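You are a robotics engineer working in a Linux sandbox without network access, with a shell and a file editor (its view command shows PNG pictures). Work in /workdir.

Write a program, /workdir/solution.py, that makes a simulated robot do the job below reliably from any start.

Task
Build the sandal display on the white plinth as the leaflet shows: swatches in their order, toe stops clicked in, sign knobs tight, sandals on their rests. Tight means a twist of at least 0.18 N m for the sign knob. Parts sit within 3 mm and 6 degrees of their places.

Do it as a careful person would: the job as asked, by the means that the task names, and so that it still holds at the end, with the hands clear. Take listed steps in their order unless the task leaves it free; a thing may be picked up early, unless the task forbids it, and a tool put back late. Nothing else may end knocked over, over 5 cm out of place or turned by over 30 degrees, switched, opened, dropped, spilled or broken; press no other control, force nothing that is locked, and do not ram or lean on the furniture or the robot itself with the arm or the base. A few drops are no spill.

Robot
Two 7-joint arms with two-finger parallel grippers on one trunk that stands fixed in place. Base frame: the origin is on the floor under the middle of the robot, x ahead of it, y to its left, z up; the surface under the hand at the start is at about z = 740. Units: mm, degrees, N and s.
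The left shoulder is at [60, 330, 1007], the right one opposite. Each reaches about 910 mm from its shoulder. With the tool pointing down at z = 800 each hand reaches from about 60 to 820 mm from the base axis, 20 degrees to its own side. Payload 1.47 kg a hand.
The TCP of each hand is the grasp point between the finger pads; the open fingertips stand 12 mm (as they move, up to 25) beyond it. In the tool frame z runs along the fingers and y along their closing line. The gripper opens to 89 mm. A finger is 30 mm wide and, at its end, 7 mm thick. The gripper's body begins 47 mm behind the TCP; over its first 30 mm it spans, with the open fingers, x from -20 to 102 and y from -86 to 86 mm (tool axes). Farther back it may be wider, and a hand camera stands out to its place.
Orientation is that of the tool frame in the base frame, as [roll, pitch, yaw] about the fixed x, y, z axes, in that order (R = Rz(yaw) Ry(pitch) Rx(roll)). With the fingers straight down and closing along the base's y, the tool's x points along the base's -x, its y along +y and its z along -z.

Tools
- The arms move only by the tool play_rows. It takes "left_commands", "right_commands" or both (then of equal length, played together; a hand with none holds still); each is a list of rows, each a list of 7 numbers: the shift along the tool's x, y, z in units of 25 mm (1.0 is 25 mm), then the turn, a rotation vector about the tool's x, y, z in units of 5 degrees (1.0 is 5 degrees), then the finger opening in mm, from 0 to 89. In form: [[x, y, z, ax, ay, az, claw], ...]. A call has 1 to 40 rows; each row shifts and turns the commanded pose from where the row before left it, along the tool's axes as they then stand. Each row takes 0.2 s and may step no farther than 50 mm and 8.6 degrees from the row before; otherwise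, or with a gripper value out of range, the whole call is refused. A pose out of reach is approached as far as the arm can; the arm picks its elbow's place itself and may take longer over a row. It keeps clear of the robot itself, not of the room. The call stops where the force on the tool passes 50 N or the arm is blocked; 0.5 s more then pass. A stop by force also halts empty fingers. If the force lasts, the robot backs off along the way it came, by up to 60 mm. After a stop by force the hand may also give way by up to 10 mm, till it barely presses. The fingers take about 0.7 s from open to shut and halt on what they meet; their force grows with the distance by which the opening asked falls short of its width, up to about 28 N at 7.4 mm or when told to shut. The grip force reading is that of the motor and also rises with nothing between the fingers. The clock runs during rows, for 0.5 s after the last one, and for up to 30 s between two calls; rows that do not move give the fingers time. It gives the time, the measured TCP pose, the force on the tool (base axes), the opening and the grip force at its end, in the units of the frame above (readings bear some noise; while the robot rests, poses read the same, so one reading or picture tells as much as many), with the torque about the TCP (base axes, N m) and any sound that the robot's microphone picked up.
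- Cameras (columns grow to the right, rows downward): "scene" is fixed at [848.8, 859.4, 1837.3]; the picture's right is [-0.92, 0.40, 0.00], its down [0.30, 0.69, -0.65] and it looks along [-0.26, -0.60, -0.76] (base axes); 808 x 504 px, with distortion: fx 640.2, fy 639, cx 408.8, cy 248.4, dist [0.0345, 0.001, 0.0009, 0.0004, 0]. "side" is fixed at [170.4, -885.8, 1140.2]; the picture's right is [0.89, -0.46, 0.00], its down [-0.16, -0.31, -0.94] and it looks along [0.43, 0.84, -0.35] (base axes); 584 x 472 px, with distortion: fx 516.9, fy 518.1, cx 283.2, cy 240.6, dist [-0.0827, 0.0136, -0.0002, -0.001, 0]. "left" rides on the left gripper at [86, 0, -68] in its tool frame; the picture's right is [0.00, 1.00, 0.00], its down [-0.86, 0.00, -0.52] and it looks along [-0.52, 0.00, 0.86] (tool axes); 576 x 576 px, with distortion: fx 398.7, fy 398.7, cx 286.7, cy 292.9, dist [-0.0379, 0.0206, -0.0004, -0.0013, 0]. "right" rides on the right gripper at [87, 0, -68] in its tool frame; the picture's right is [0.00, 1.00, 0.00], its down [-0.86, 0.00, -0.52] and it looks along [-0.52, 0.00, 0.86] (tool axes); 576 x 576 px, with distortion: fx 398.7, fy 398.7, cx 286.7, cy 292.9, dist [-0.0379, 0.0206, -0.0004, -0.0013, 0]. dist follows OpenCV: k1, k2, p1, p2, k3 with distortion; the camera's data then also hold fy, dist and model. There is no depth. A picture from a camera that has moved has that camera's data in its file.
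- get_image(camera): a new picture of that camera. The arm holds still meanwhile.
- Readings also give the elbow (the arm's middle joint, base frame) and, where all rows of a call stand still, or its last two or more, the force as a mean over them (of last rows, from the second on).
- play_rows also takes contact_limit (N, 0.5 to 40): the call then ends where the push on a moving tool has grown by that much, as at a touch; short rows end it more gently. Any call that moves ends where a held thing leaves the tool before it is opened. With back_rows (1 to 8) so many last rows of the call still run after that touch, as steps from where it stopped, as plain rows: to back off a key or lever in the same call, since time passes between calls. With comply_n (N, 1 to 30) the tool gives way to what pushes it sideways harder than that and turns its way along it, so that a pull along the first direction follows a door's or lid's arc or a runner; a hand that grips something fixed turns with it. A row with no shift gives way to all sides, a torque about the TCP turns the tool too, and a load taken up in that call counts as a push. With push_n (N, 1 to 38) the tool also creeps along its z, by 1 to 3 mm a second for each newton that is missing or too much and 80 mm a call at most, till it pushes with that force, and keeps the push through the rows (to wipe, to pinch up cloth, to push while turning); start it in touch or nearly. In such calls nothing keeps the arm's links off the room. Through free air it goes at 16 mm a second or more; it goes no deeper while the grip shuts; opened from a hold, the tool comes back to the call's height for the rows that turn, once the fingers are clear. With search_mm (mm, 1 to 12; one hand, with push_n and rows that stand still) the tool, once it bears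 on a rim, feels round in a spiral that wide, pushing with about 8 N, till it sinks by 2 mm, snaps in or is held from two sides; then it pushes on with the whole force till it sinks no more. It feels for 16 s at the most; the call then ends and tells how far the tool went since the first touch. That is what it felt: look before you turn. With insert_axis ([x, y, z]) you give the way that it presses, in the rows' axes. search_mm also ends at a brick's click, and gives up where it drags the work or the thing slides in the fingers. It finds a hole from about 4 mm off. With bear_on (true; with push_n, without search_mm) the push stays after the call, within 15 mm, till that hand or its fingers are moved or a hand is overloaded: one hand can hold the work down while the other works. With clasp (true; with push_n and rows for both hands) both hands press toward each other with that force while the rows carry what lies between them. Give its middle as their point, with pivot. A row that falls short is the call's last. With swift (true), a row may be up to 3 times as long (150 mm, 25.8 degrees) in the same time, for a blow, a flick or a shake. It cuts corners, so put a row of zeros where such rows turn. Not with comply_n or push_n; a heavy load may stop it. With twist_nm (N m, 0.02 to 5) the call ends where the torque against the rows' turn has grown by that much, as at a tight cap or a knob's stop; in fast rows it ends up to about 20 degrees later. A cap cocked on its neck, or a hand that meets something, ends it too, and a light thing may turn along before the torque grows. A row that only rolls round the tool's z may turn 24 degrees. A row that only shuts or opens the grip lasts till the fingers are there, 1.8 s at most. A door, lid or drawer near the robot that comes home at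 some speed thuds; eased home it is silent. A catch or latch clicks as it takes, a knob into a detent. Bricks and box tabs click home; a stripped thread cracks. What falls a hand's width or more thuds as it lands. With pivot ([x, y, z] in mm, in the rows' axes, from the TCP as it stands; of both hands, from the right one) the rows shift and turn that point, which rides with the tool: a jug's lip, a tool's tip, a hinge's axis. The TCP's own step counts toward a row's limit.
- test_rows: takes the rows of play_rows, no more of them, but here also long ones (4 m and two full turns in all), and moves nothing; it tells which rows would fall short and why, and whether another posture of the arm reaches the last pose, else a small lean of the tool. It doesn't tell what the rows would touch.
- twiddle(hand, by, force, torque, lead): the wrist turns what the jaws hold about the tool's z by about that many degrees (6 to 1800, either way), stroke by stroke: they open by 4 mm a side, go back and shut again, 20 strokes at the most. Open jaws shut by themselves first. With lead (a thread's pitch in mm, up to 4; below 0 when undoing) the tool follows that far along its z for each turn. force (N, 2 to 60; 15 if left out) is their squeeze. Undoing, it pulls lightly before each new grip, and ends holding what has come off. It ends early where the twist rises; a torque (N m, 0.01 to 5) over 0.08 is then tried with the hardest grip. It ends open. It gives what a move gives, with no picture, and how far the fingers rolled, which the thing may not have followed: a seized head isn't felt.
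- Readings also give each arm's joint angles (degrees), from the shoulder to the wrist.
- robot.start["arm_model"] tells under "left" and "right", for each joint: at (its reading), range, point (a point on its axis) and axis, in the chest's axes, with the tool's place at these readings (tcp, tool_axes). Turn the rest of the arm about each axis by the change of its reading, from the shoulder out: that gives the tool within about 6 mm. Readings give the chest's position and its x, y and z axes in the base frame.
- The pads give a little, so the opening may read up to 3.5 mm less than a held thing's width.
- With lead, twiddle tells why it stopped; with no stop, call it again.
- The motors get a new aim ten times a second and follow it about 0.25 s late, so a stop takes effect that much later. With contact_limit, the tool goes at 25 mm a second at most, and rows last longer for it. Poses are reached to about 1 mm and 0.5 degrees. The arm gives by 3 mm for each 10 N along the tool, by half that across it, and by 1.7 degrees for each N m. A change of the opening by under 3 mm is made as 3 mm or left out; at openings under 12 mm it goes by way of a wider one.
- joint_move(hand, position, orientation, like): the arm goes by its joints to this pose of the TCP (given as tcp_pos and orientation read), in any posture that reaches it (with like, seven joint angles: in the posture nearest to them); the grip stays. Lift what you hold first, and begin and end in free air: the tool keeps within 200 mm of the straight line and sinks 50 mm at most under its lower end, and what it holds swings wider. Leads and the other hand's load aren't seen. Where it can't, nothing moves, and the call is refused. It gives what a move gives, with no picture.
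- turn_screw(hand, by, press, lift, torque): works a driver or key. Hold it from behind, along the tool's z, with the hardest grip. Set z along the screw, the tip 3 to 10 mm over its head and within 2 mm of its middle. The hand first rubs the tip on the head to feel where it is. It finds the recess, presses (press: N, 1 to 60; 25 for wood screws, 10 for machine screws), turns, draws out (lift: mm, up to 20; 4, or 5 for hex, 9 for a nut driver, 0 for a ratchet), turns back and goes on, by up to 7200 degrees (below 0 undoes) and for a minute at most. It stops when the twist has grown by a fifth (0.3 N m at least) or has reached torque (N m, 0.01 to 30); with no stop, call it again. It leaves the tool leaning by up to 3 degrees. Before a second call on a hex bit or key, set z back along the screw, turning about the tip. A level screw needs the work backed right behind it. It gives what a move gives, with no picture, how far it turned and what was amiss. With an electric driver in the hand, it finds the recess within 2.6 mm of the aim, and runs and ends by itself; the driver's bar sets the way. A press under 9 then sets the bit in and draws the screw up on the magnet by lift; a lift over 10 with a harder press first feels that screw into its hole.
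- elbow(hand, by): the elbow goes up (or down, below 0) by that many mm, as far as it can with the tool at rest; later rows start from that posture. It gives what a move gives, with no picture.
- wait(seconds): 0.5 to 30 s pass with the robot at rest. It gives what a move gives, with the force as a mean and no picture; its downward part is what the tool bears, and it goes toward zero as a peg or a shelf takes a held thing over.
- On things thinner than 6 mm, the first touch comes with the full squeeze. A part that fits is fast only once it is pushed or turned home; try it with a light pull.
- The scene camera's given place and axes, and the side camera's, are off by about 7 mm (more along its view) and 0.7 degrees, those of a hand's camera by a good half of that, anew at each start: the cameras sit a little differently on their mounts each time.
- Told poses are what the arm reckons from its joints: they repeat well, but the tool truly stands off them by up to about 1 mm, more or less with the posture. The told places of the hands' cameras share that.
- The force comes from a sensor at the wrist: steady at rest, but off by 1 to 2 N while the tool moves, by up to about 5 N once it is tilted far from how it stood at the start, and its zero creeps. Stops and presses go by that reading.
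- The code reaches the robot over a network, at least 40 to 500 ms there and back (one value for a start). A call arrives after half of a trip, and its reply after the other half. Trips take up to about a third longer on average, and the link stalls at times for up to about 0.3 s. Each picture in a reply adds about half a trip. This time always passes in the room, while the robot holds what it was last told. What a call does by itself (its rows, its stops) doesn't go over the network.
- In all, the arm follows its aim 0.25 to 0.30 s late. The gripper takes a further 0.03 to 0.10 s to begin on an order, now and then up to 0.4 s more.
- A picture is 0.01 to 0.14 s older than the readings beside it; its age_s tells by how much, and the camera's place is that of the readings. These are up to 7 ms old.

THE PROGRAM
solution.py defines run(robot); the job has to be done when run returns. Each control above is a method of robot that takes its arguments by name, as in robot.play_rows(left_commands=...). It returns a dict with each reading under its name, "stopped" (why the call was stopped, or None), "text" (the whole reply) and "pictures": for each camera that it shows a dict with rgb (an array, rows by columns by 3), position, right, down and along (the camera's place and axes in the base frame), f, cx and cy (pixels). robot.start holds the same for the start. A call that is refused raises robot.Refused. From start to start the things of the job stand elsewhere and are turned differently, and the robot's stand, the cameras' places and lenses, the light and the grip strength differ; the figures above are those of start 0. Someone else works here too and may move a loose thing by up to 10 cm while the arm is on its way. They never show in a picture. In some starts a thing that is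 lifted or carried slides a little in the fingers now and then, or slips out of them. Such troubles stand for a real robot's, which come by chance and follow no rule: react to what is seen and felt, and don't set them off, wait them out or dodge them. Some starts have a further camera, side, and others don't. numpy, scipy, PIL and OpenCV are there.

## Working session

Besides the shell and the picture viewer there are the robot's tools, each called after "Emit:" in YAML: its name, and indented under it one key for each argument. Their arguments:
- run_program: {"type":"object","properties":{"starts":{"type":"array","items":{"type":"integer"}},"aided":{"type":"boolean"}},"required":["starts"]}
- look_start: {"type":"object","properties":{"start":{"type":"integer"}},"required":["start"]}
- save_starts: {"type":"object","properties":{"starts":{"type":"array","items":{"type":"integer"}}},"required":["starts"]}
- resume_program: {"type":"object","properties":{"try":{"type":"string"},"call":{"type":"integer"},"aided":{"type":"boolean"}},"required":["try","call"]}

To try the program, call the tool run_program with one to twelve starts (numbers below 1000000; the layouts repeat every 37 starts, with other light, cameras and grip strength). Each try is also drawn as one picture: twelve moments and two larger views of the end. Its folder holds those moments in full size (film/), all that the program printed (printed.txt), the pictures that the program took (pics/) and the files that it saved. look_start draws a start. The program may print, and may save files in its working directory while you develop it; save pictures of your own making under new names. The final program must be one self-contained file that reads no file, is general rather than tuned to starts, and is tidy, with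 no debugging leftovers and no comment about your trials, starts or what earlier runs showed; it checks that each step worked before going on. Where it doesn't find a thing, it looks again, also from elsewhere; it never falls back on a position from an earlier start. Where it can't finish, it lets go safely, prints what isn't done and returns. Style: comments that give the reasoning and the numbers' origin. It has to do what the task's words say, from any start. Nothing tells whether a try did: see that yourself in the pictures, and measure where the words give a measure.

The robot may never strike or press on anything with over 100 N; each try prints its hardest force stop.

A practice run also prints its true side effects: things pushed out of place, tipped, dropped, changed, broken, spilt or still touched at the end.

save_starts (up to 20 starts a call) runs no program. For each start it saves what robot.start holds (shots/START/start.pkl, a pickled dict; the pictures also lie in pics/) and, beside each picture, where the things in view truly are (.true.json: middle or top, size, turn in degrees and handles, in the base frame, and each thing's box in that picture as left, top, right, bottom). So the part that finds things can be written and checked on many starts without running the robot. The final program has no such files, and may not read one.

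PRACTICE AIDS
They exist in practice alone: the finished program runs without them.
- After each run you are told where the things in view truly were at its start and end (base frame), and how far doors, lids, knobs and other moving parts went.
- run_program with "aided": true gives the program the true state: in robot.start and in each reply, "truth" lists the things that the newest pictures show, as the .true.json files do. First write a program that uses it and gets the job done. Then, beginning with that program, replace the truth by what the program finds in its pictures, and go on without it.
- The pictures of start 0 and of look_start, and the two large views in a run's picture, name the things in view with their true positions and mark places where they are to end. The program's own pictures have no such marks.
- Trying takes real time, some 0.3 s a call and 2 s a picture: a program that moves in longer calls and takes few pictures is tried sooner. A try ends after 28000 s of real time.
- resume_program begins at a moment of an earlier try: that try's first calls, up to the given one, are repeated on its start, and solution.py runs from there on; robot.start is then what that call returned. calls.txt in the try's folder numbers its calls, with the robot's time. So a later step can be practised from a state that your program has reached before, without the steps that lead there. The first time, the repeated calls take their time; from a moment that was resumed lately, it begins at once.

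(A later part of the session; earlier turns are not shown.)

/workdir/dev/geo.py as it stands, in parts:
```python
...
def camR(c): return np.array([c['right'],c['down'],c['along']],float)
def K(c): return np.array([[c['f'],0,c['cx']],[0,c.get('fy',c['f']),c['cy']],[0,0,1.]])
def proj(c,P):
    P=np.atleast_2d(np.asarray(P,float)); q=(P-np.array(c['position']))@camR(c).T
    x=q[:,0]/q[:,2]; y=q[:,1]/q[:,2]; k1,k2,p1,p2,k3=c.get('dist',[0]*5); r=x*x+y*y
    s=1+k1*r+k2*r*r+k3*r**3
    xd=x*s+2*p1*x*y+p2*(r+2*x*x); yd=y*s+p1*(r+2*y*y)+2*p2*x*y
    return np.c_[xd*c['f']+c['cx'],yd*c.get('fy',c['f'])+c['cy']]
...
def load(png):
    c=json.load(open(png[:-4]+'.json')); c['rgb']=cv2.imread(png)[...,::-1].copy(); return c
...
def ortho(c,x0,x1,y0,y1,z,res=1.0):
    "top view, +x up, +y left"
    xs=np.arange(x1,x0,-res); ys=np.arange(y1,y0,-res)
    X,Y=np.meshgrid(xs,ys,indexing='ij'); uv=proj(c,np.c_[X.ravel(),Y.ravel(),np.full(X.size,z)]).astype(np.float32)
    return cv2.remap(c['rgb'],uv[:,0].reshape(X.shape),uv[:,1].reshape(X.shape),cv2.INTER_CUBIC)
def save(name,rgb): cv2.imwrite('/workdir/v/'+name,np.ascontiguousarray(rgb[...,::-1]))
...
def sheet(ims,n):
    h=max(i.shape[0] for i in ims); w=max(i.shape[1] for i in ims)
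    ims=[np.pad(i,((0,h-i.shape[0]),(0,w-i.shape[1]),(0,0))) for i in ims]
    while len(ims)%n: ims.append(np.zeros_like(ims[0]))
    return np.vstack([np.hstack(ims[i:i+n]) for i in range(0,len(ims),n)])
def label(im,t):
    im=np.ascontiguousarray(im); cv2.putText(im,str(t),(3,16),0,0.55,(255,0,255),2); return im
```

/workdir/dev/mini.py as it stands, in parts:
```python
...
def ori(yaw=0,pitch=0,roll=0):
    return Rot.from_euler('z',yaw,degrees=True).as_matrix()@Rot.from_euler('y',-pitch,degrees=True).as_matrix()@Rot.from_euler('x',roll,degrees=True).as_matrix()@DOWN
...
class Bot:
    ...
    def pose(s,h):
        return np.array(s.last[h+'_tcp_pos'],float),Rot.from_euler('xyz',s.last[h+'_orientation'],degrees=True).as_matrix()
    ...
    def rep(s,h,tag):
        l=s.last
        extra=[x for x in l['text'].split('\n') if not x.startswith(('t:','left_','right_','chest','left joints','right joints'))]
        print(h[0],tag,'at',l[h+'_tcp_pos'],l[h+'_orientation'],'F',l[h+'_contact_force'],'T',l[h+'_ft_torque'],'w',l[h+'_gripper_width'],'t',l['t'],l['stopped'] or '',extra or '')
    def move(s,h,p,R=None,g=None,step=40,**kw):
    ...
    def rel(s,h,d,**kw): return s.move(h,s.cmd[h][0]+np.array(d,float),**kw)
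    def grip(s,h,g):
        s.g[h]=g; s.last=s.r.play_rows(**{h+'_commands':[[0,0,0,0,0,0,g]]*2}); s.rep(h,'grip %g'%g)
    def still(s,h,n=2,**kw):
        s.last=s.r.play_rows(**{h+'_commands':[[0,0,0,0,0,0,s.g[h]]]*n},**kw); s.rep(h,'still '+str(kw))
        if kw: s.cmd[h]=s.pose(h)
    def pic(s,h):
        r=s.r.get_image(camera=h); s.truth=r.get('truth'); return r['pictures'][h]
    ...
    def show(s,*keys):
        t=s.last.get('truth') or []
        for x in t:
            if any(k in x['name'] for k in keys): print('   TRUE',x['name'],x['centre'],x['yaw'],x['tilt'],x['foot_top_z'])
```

```bash
cd /workdir/dev; cat > ba.py <<'E'
from geo import *
from scipy.optimize import least_squares
import sys,os
def corrected(c,m):
    "m: rotvec(3, rad, camera axes) + shift(3, camera axes)"
    R=camR(c); R=Rot.from_matrix(R).as_matrix(); R2=Rot.from_rotvec(m[:3]).as_matrix()@R
    d=dict(c); d['right'],d['down'],d['along']=R2; d['position']=np.array(c['position'])+R.T@m[3:]; return d
def calib(cams):
    sift=cv2.SIFT_create(1500,contrastThreshold=0.02); F=[]
    for c in cams:
        g=cv2.cvtColor(c['rgb'],cv2.COLOR_RGB2GRAY); k,d=sift.detectAndCompute(g,None)
        uv=np.array([p.pt for p in k]); n=cv2.undistortPoints(uv[:,None]-0.25,K(c),np.array(c['dist'],float))[:,0]
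        F.append((np.c_[n,np.ones(len(n))],d))
    bf=cv2.BFMatcher(); pairs=[]
    def res(i,j,a,b,m):
        ci,cj=corrected(cams[i],m),corrected(cams[j],m); A=a@camR(ci); B=b@camR(cj); t=cj['position']-ci['position']
        n1=np.cross(t,A); n2=np.cross(t,B); e=(n1*B).sum(1)
        return e/np.sqrt((n1**2).sum(1)+(n2**2).sum(1))*398.7
    for i in range(len(cams)):
        for j in range(i+1,len(cams)):
            if np.linalg.norm(np.array(cams[i]['position'])-cams[j]['position'])<20: continue
            M=[m for m,n in bf.knnMatch(F[i][1],F[j][1],k=2) if m.distance<0.7*n.distance]
            if len(M)<8: continue
            a=F[i][0][[m.queryIdx for m in M]]; b=F[j][0][[m.trainIdx for m in M]]
            ok=(np.abs(res(i,j,a,b,np.zeros(6)))<14)&(np.linalg.norm(a-b,axis=1)>0.01)
            if ok.sum()>=8: pairs.append((i,j,a[ok][:60],b[ok][:60]))
    m=np.zeros(6)
    for fs in (3,0.7):
        r=least_squares(lambda m:np.concatenate([res(i,j,a,b,m) for i,j,a,b in pairs]),m,loss='cauchy',f_scale=fs,x_scale=[.002]*3+[1]*3); m=r.x
    print(len(pairs),len(r.fun),np.median(np.abs(r.fun)),np.degrees(m[:3]).round(2),m[3:].round(2))
    return m
if __name__=='__main__':
    R=sys.argv[1]; out={}
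    for h in ('left','right'):
        fs=sorted(glob.glob(R+'/pics/*_'+h+'.png'))[1:]; out[h]=calib([load(f) for f in fs])
    pickle.dump(out,open(R+'/mount.pkl','wb'))
E
python3 ba.py ../runs/005_start0; python3 - <<'E'
from geo import *
for h in ('left','right'):
    fs=sorted(glob.glob('../runs/005_start0/pics/*_'+h+'.png'))[1:]
    save(h+'.png',sheet([label(cv2.resize(load(f)['rgb'],None,fx=.45,fy=.45,interpolation=cv2.INTER_AREA),f.split('/')[-1][:3]) for f in fs],6))
E
```

```text
101 3165 0.28166194581005616 [-0.16 -0.29 -0.02] [0.09 0.38 9.9 ]
84 2040 0.34266833088142157 [0.01 0.06 0.33] [-0.19  3.5  -0.13]
```

View /workdir/v/left.png

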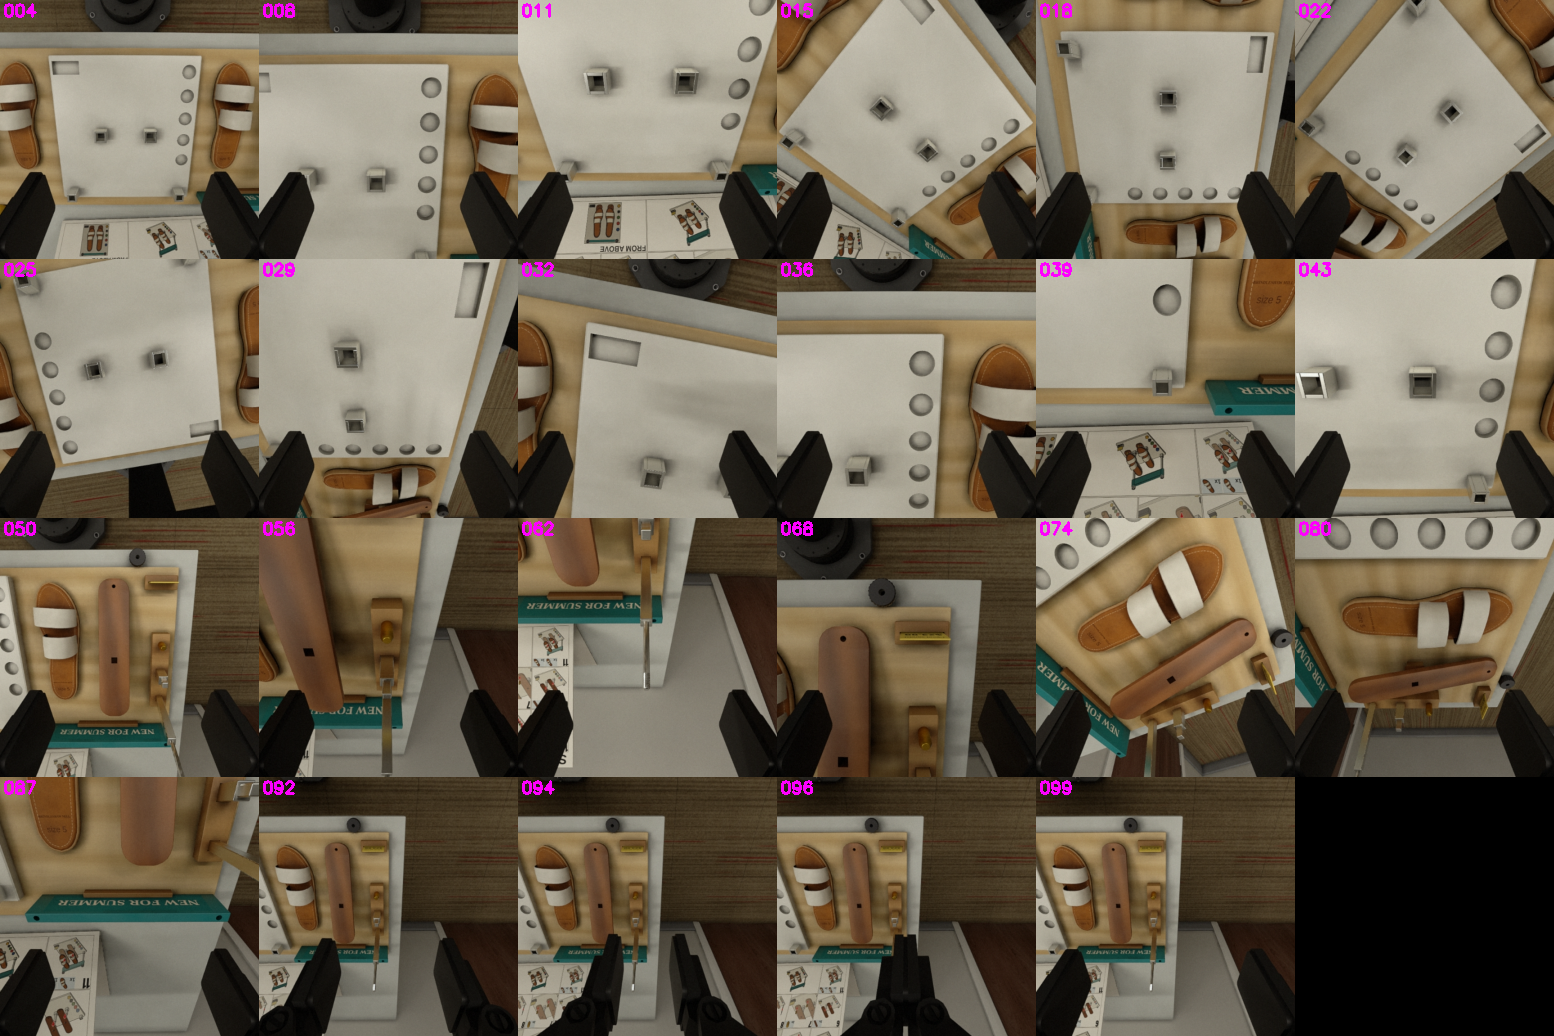

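```bash
cd /workdir/dev; cat > meas.py <<'E'
from ba import *
class Run:
    def __init__(s,R,mount=None):
        s.R=glob.glob(f'/workdir/runs/{R}*')[0]; s.m=pickle.load(open(glob.glob(f'/workdir/runs/{mount or R}*')[0]+'/mount.pkl','rb'))
    def __call__(s,n):
        f=glob.glob(s.R+'/pics/%03d_*.png'%n)[0]; h=f[:-4].split('_')[-1]; c=load(f)
        return corrected(c,s.m[h]) if h in s.m else c
def plane(c,o,u,v,ru,rv,res=0.1,grid=5):
    "image of the plane o+a*u+b*v ; a to the right, b up"
    a=np.arange(ru[0],ru[1],res); b=np.arange(rv[1],rv[0],-res); A,B=np.meshgrid(a,b)
    P=np.array(o,float)+A.reshape(-1,1)*np.array(u,float)+B.reshape(-1,1)*np.array(v,float); uv=proj(c,P).astype(np.float32)
    im=cv2.remap(c['rgb'],uv[:,0].reshape(A.shape),uv[:,1].reshape(A.shape),cv2.INTER_CUBIC)
    im=np.ascontiguousarray((np.clip(im/255.,0,1)**0.7*255).astype(np.uint8))
    for t in np.arange(np.ceil(ru[0]/grid)*grid,ru[1],grid):
        x=int(round((t-ru[0])/res)); im[::6,x:x+1]=(0,0,255); cv2.putText(im,'%g'%t,(x+1,im.shape[0]-3),0,0.35,(0,0,255),1)
    for t in np.arange(np.ceil(rv[0]/grid)*grid,rv[1],grid):
        y=int(round((rv[1]-t)/res)); im[y:y+1,::6]=(0,0,255); cv2.putText(im,'%g'%t,(1,y-2),0,0.35,(0,0,255),1)
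    return im
def top(c,x,y,z,r=20,res=0.1,grid=5): return plane(c,[0,0,z],[0,1,0],[1,0,0],(y-r,y+r),(x-r,x+r),res,grid)
E
python3 - <<'E'
from meas import *
r=Run('005')
import glob
print([f.split('/')[-1][:3] for f in sorted(glob.glob(r.R+'/pics/*_right.png'))])
# photo-consistency sweep for heights
def sweep(ns,x,y,rad,zs):
    cs=[r(n) for n in ns]; out=[]
    for z in zs:
        G=[]
        for c in cs:
            g=cv2.cvtColor(ortho(c,x-rad,x+rad,y-rad,y+rad,z,0.3),cv2.COLOR_RGB2GRAY).astype(np.float32); g=np.log(g+10)
            m=np.hypot(cv2.Sobel(g,5,1,0),cv2.Sobel(g,5,0,1)); m=cv2.GaussianBlur(m,(0,0),1); m-=m.mean(); G.append(m/np.linalg.norm(m))
        out.append(np.linalg.norm(sum(G))/len(G))
    return zs[np.argmax(out)],round(max(out),2)
print('wells',[sweep([4,8,15,18,22,25],x,115,20,np.arange(755,775,.25)) for x in (420,465,510,555)])
print('recess',sweep([4,18,22,29,32],420,-110,32,np.arange(755,775,.25)))
print('sock',sweep([4,11,15,18,22,25,29,43],550,45,16,np.arange(775,810,.25)),sweep([4,11,15,18,22,25,29],550,-55,16,np.arange(775,810,.25)))
print('psock',sweep([4,15,22,25,18],690,-123,14,np.arange(780,815,.25)),sweep([4,39,43,22],690,113,14,np.arange(780,815,.25)))
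E
```

```text
['000', '102', '106', '109', '113', '116', '120', '123', '127', '130', '134', '137', '141', '147', '153', '159', '164', '170', '176', '183', '186', '190', '193', '195', '197']
wells [(np.float64(765.5), np.float32(0.86)), (np.float64(765.5), np.float32(0.95)), (np.float64(765.75), np.float32(0.94)), (np.float64(765.75), np.float32(0.93))]
recess (np.float64(765.5), np.float32(0.93))
sock (np.float64(788.0), np.float32(0.76)) (np.float64(788.5), np.float32(0.71))
psock (np.float64(780.5), np.float32(0.49)) (np.float64(791.5), np.float32(0.81))<stdin>:12: RuntimeWarning: invalid value encountered in divide
```

```bash
cd /workdir/dev; python3 - <<'E'
from meas import *
r=Run('005')
Z=765.5
ims=[top(r(32),415,-115,Z,36,0.16),top(r(36),415,115,Z,36,0.16),top(r(43),595,115,Z,36,0.16),top(r(39),690,115,Z,36,0.16),
top(r(11),550,45,788,22,0.1),top(r(11),550,-55,788,22,0.1),top(r(39),690,113,793,22,0.1),top(r(137),690,-123,793,22,0.1)]
save('a.png',sheet(ims,4))
E
```

```text
(no output)
```

View /workdir/v/a.png

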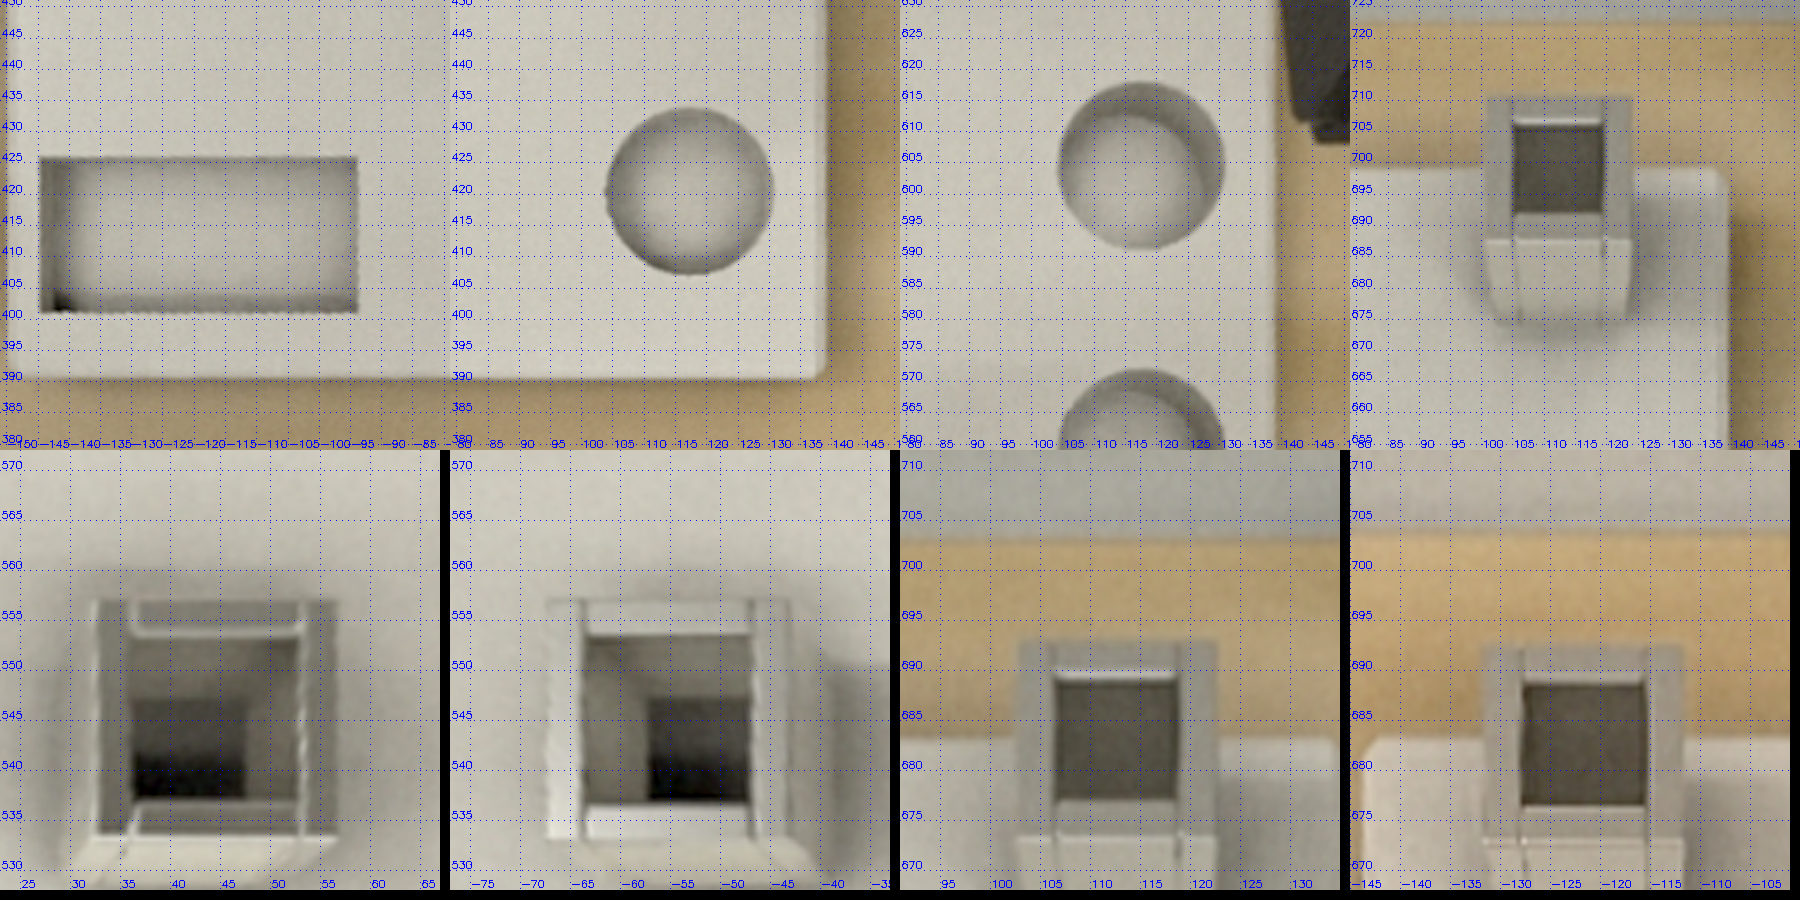

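```bash
cd /workdir/dev; python3 - <<'E'
from meas import *
r=Run('005')
def front(c,x,y,z0,z1,w=20,res=0.15): return plane(c,[x,0,0],[0,1,0],[0,0,1],(y-w,y+w),(z0,z1),res,5)
ims=[front(r(62),620,405,860,965,14,0.14),front(r(159),620,-415,860,965,14,0.14),front(r(56),565,405,755,835,18,0.11),front(r(153),565,-415,755,860,18,0.14),front(r(56),515,405,750,810,18,0.09),front(r(153),515,-415,750,810,18,0.09)]
h=max(i.shape[0] for i in ims)
save('a.png',np.hstack([np.pad(i,((0,h-i.shape[0]),(0,4),(0,0))) for i in ims]))
def cr(n,x,y,w,s): return cv2.resize(r(n)['rgb'][y:y+w,x:x+w][::-1,::-1],None,fx=s,fy=s,interpolation=cv2.INTER_CUBIC)
save('b.png',sheet([cr(183,50,100,450,1.6),cr(186,50,100,450,1.6),cr(164,50,30,450,1.6),cr(176,50,100,450,1.6)],2))
E
```

```text
(no output)
```

View /workdir/v/a.png

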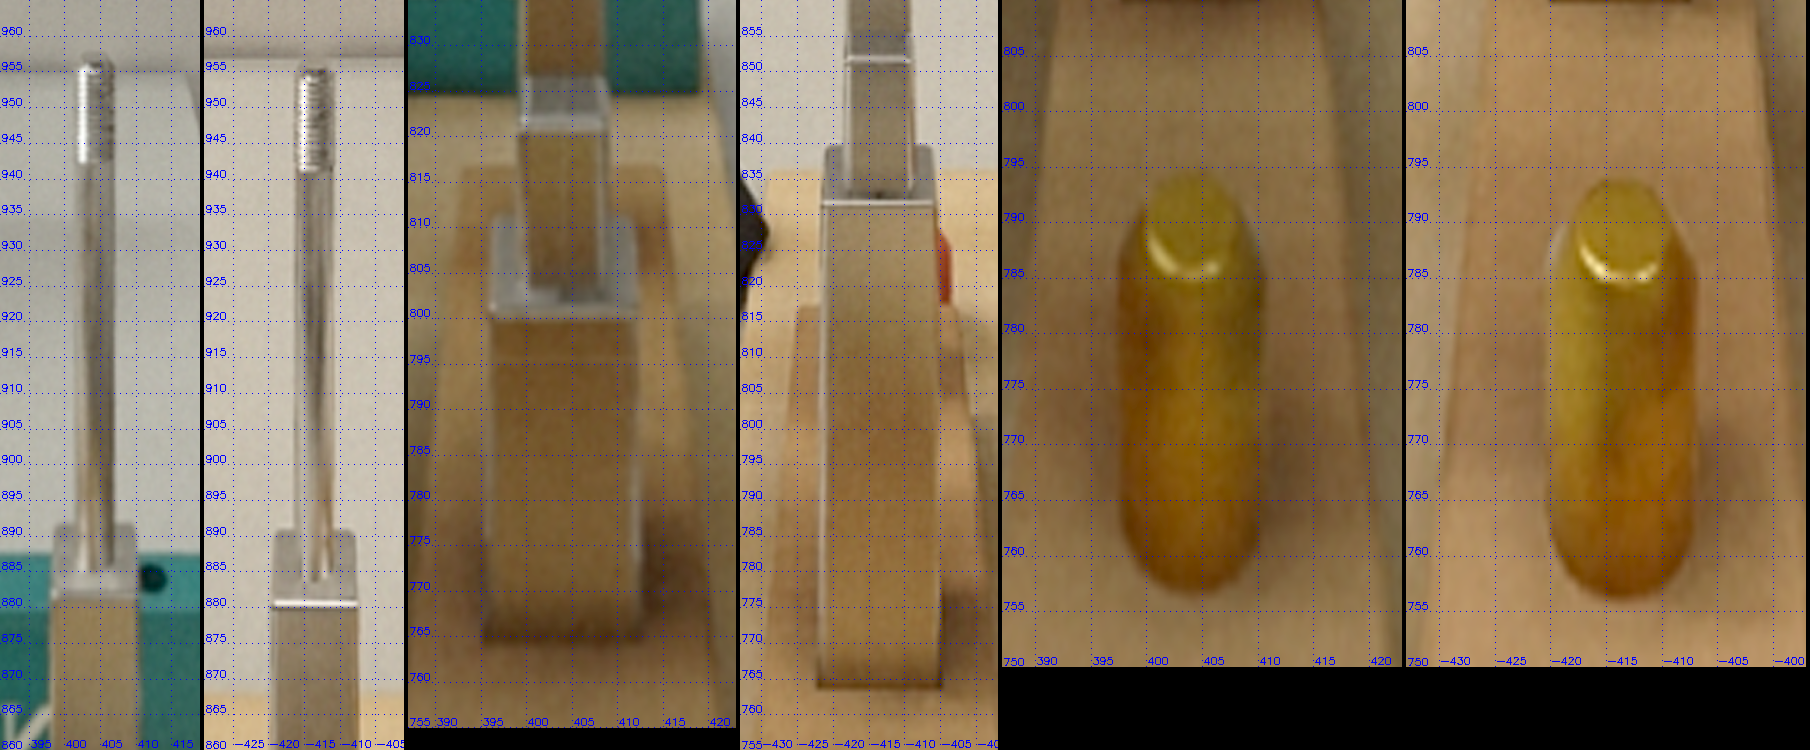

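View /workdir/v/b.png

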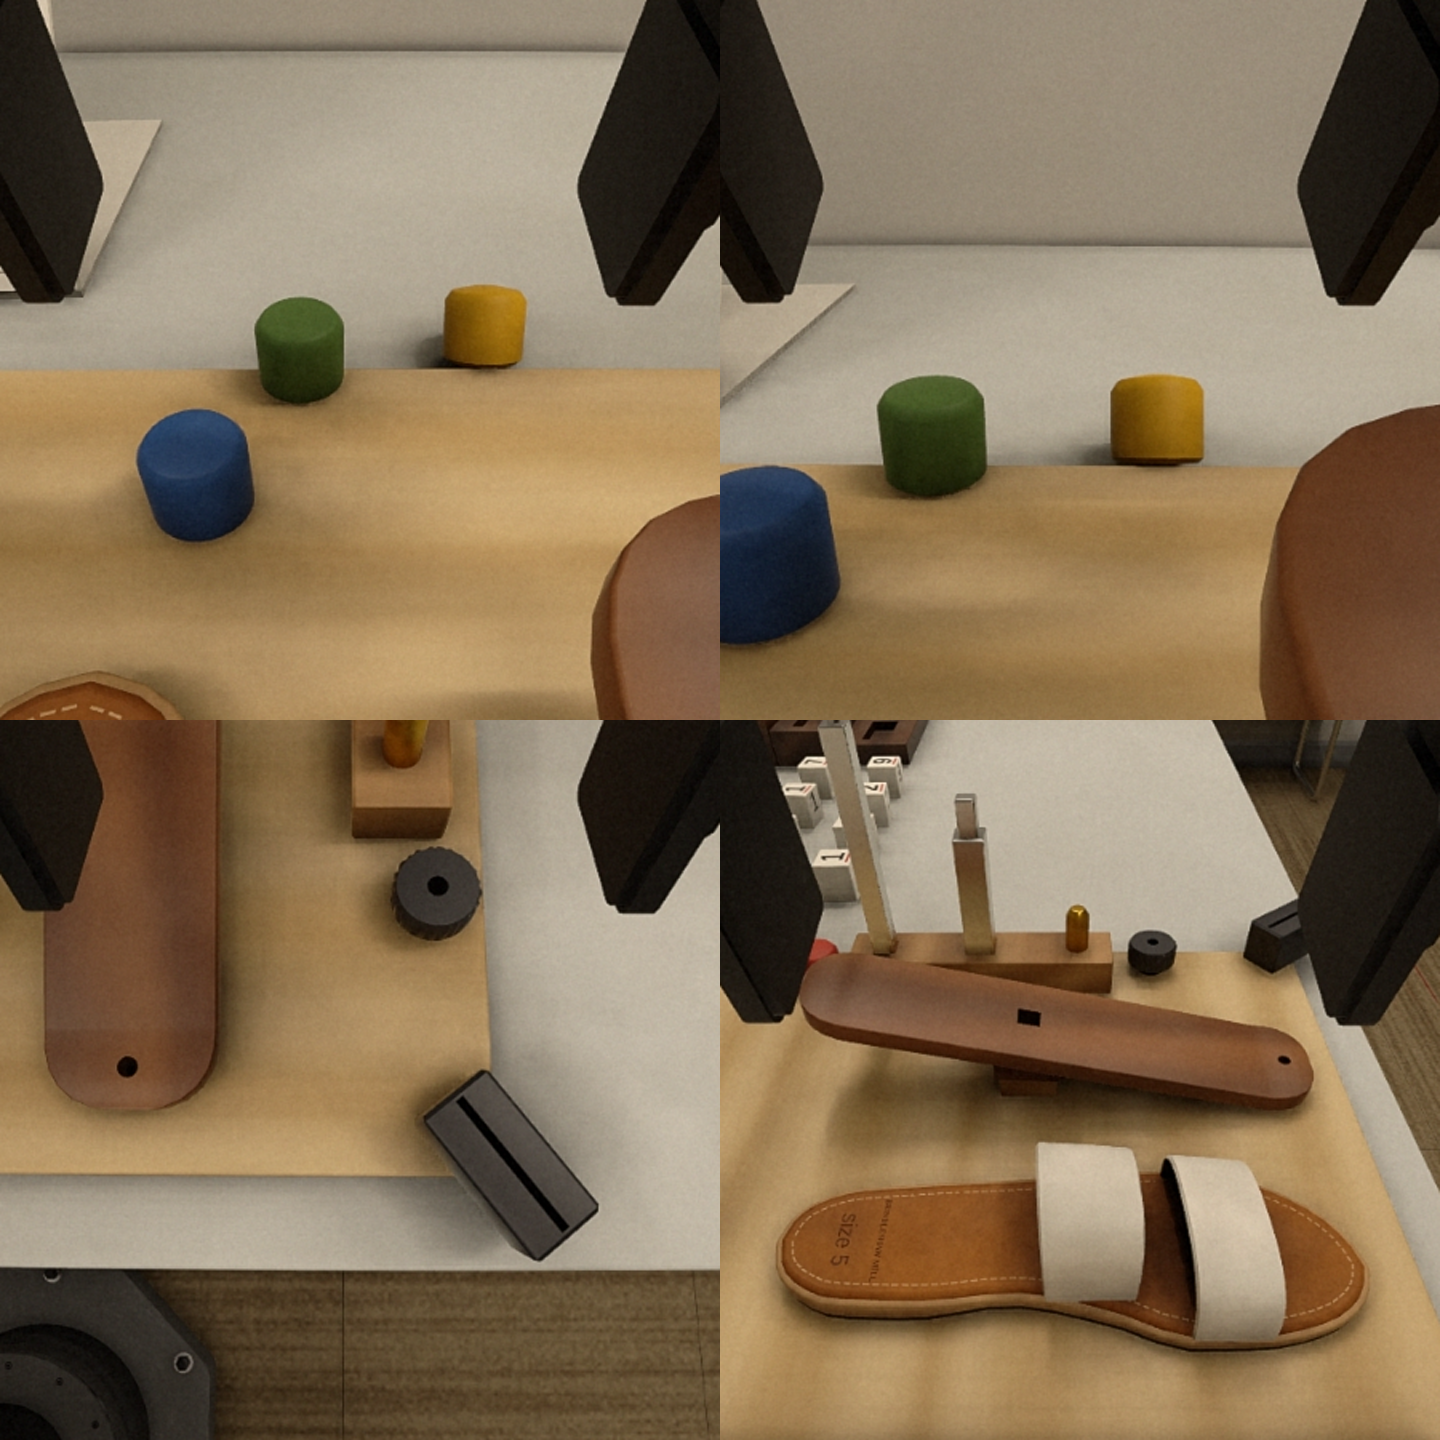

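```bash
cd /workdir/dev; cat >> mini.py <<'E'
    def exact(s,h,p,R=None,tol=0.5,n=3,**kw):
        "move, then correct the command by what the reading misses"
        s.move(h,p,R,**kw); R=s.cmd[h][1]
        for i in range(n):
            q,Q=s.pose(h)
            if i and np.linalg.norm(q-p)<tol: break
            if i==0: s.still(h,1); q,Q=s.pose(h)
            if np.linalg.norm(q-p)<tol: break
            s.cmd[h]=(q,Q); s.move(h,p,R)
    def hop(s,h,p,R=None,up=1000,g=None):
        c=s.cmd[h][0]
        if c[2]<up-1: s.move(h,[c[0],c[1],up])
        s.move(h,[p[0],p[1],max(up,p[2])],R,g=g); s.exact(h,p,R)
    def touch(s,h,d,lim=3,step=2):
        return s.rel(h,d,step=step,contact_limit=lim)
E
cat mini.py > ../solution.py; cat >> ../solution.py <<'E'
def run(robot):
    b=Bot(robot); h='right'
    b.move('left',[400,430,1100],ori())
    b.hop(h,[470,-40,800],ori())
    for g in (89,60,40,26,12,0):
        b.grip(h,g); b.touch(h,[0,0,-30],2,1); b.last=robot.wait(seconds=0.5); b.rep(h,'TOUCH %d'%g); b.move(h,[470,-40,800])
    # swatch
    b.hop(h,[680,-236,810],ori(),900,g=45); b.exact(h,[680,-236,781]); b.grip(h,0); b.rel(h,[0,0,40]); b.pic(h); b.show('blue')
    b.hop(h,[290,-690,1075],ori(-60),1075); b.pic('side')
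    b.hop(h,[604,117,815],ori(),1020); b.pic(h); b.show('blue')
    b.touch(h,[0,0,-35],4); b.show('blue')
    b.still(h,3,push_n=8,search_mm=4); b.show('blue')
    b.grip(h,40); b.rel(h,[0,0,50]); b.pic(h); b.show('blue')
    # long post
    b.hop(h,[565,-415,880],ori(),1020,g=40); b.exact(h,[565,-415,835]); b.grip(h,0); b.rel(h,[0,0,40],step=10); b.pic(h); b.show('long')
    b.hop(h,[545,-55,880],ori(),1020); b.pic(h); b.show('long')
    b.touch(h,[0,0,-45],4); b.show('long')
    b.still(h,3,push_n=10,search_mm=4); b.show('long')
    b.grip(h,40); b.rel(h,[0,0,60]); b.pic(h); b.show('long')
    # rest
    b.hop(h,[530,-330,850],ori(),1020,g=75); b.exact(h,[530,-330,795]); b.grip(h,0); b.rel(h,[0,0,40],step=10); b.pic(h); b.show('rest')
    b.hop(h,[330,-620,1075],ori(-25),1075); b.pic('side'); b.move(h,[300,-660,1110],ori(-25,0,-50)); b.pic('side'); b.show('rest')
E
```

```text
(no output)
```

Emit:
run_program:
  starts: [0]
  aided: true

```text
start 0: the program ran to its end; ended at 183 s after 118 calls; force stops 4, the hardest at 53 N; side effects: display rest long is still touched; picture: runs/006_start0/film.png
truly, at the start (base frame, mm): yellow leather swatch middle [748.0, -318.0, 756.0], turned -67.0 degrees; black leather swatch middle [697.0, -458.0, 756.0], turned -175.0 degrees; green leather swatch middle [729.0, -259.0, 761.0], turned 122.0 degrees; red leather swatch middle [661.0, -412.0, 761.0], turned -15.0 degrees; blue leather swatch middle [680.0, -236.0, 761.0], turned 175.0 degrees; ticket holder middle [380.0, -443.0, 762.0], turned -142.0 degrees; display ticket middle [403.0, 402.0, 773.0], turned -90.0 degrees; short post middle [565.0, 405.0, 787.0], turned 90.0 degrees; shoe rest middle [514.0, 320.0, 781.0], turned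 -180.0 degrees; sign pole middle [620.0, 405.0, 853.0], turned 90.0 degrees; chalk two-strap sandal middle [515.0, 216.0, 774.0], turned -180.0 degrees; long post middle [565.0, -415.0, 802.0], turned 90.0 degrees; shoe rest middle [514.0, -330.0, 781.0], turned -180.0 degrees; sign pole middle [620.0, -415.0, 853.0], turned 90.0 degrees; chalk two-strap sandal middle [515.0, -225.0, 774.0], turned -180.0 degrees; display sign middle [703.0, 300.0, 777.0], turned -90.0 degrees
truly, at the end (base frame, mm): yellow leather swatch middle [749.0, -318.0, 756.0], turned -66.0 degrees; black leather swatch middle [697.0, -458.0, 756.0], turned -174.0 degrees; green leather swatch middle [729.0, -259.0, 761.0], turned 122.0 degrees; red leather swatch middle [661.0, -412.0, 761.0], turned -15.0 degrees; blue leather swatch middle [604.0, 118.0, 769.0], turned 171.0 degrees; ticket holder middle [380.0, -443.0, 762.0], turned -142.0 degrees; display ticket middle [403.0, 402.0, 773.0], turned -90.0 degrees; short post middle [565.0, 405.0, 787.0], turned 90.0 degrees; shoe rest middle [514.0, 320.0, 781.0], turned -180.0 degrees; sign pole middle [620.0, 405.0, 853.0], turned 90.0 degrees; chalk two-strap sandal middle [515.0, 216.0, 774.0], turned -180.0 degrees; long post middle [547.0, -49.0, 795.0], turned 84.0 degrees; shoe rest middle [281.0, -662.0, 1100.0], turned 157.0 degrees; sign pole middle [620.0, -415.0, 853.0], turned 90.0 degrees; chalk two-strap sandal middle [515.0, -225.0, 774.0], turned -180.0 degrees; display sign middle [703.0, 300.0, 777.0], turned -90.0 degrees
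0.4] T [0.01, 0.0, 0.02] w 74.8 t 165.1  ['stops so far: 4, the hardest at 53 N']
r to [ 530 -330  795] at [529.5, -330.6, 794.9] [-180.0, -0.3, -179.8] F [-0.2, 0.0, 0.1] T [0.02, -0.03, 0.02] w 74.8 t 166.0  ['stops so far: 4, the hardest at 53 N']
r to [ 530 -330  795] at [529.9, -329.4, 795.0] [-179.8, 0.1, 179.8] F [0.0, 0.0, 0.1] T [0.01, 0.02, 0.01] w 74.8 t 166.9  ['stops so far: 4, the hardest at 53 N']
r to [ 530 -330  795] at [529.8, -330.3, 795.3] [179.7, 0.3, -179.7] F [0.1, 0.1, 0.0] T [-0.01, 0.02, 0.01] w 74.8 t 167.9  ['stops so far: 4, the hardest at 53 N']
r grip 0 at [529.8, -330.5, 795.3] [179.7, 0.3, -179.7] F [0.0, -0.1, 0.1] T [0.0, 0.01, 0.02] w 54.0 t 170.0  ['stops so far: 4, the hardest at 53 N']
r to [ 530. -330.  835.] at [530.2, -330.5, 835.1] [179.7, 0.3, -179.8] F [-0.1, -0.2, -0.9] T [0.04, -0.01, 0.01] w 54.0 t 171.4  ['stops so far: 4, the hardest at 53 N']
   TRUE shoe rest [514.0, 320.0, 781.0] -180.0 4 [749.0, 812.0]
   TRUE shoe rest [514.0, -330.0, 821.0] 180.0 4 [789.0, 852.0]
r to [ 530. -330. 1075.] at [529.6, -331.1, 1074.9] [179.8, 0.3, -179.8] F [0.0, -0.4, -0.7] T [0.05, -0.01, 0.0] w 54.0 t 173.4  ['stops so far: 4, the hardest at 53 N']
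r to [ 330 -620 1075] at [329.4, -621.6, 1073.7] [179.8, 0.1, 155.0] F [0.0, 0.0, -0.8] T [0.03, 0.0, 0.01] w 54.0 t 176.0  ['stops so far: 4, the hardest at 53 N']
r to [ 330 -620 1075] at [330.1, -621.5, 1074.4] [179.7, -0.2, 155.1] F [-0.1, 0.1, -0.8] T [0.0, -0.02, 0.01] w 54.0 t 176.9  ['stops so far: 4, the hardest at 53 N']
r still {} at [330.1, -621.5, 1074.1] [179.7, -0.2, 155.1] F [0.0, 0.1, -0.6] T [-0.01, 0.0, 0.01] w 54.0 t 177.7  ['stops so far: 4, the hardest at 53 N']
r to [ 330 -620 1075] at [330.1, -620.3, 1074.6] [-179.8, 0.3, 155.1] F [-0.1, -0.1, -0.8] T [0.02, -0.01, 0.01] w 54.0 t 178.6  ['stops so far: 4, the hardest at 53 N']
r to [ 330 -620 1075] at [330.3, -620.6, 1075.9] [179.7, -0.1, 155.1] F [0.0, -0.1, -0.7] T [0.03, 0.0, 0.0] w 54.0 t 179.5  ['stops so far: 4, the hardest at 53 N']
r to [ 330 -620 1075] at [329.8, -619.0, 1074.4] [-179.8, -0.1, 154.6] F [0.1, 0.0, -0.7] T [0.0, 0.01, 0.01] w 54.0 t 180.3  ['stops so far: 4, the hardest at 53 N']
r to [ 300 -660 1110] at [299.6, -659.0, 1109.8] [-129.7, 0.1, 154.9] F [0.0, -0.4, -1.3] T [-0.02, -0.04, -0.03] w 54.0 t 182.9  ['stops so far: 4, the hardest at 53 N']
   TRUE shoe rest [514.0, 320.0, 781.0] -180.0 4 [749.0, 812.0]
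   TRUE shoe rest [281.0, -662.0, 1100.0] 157.0 51 [1059.0, 1142.0]
```

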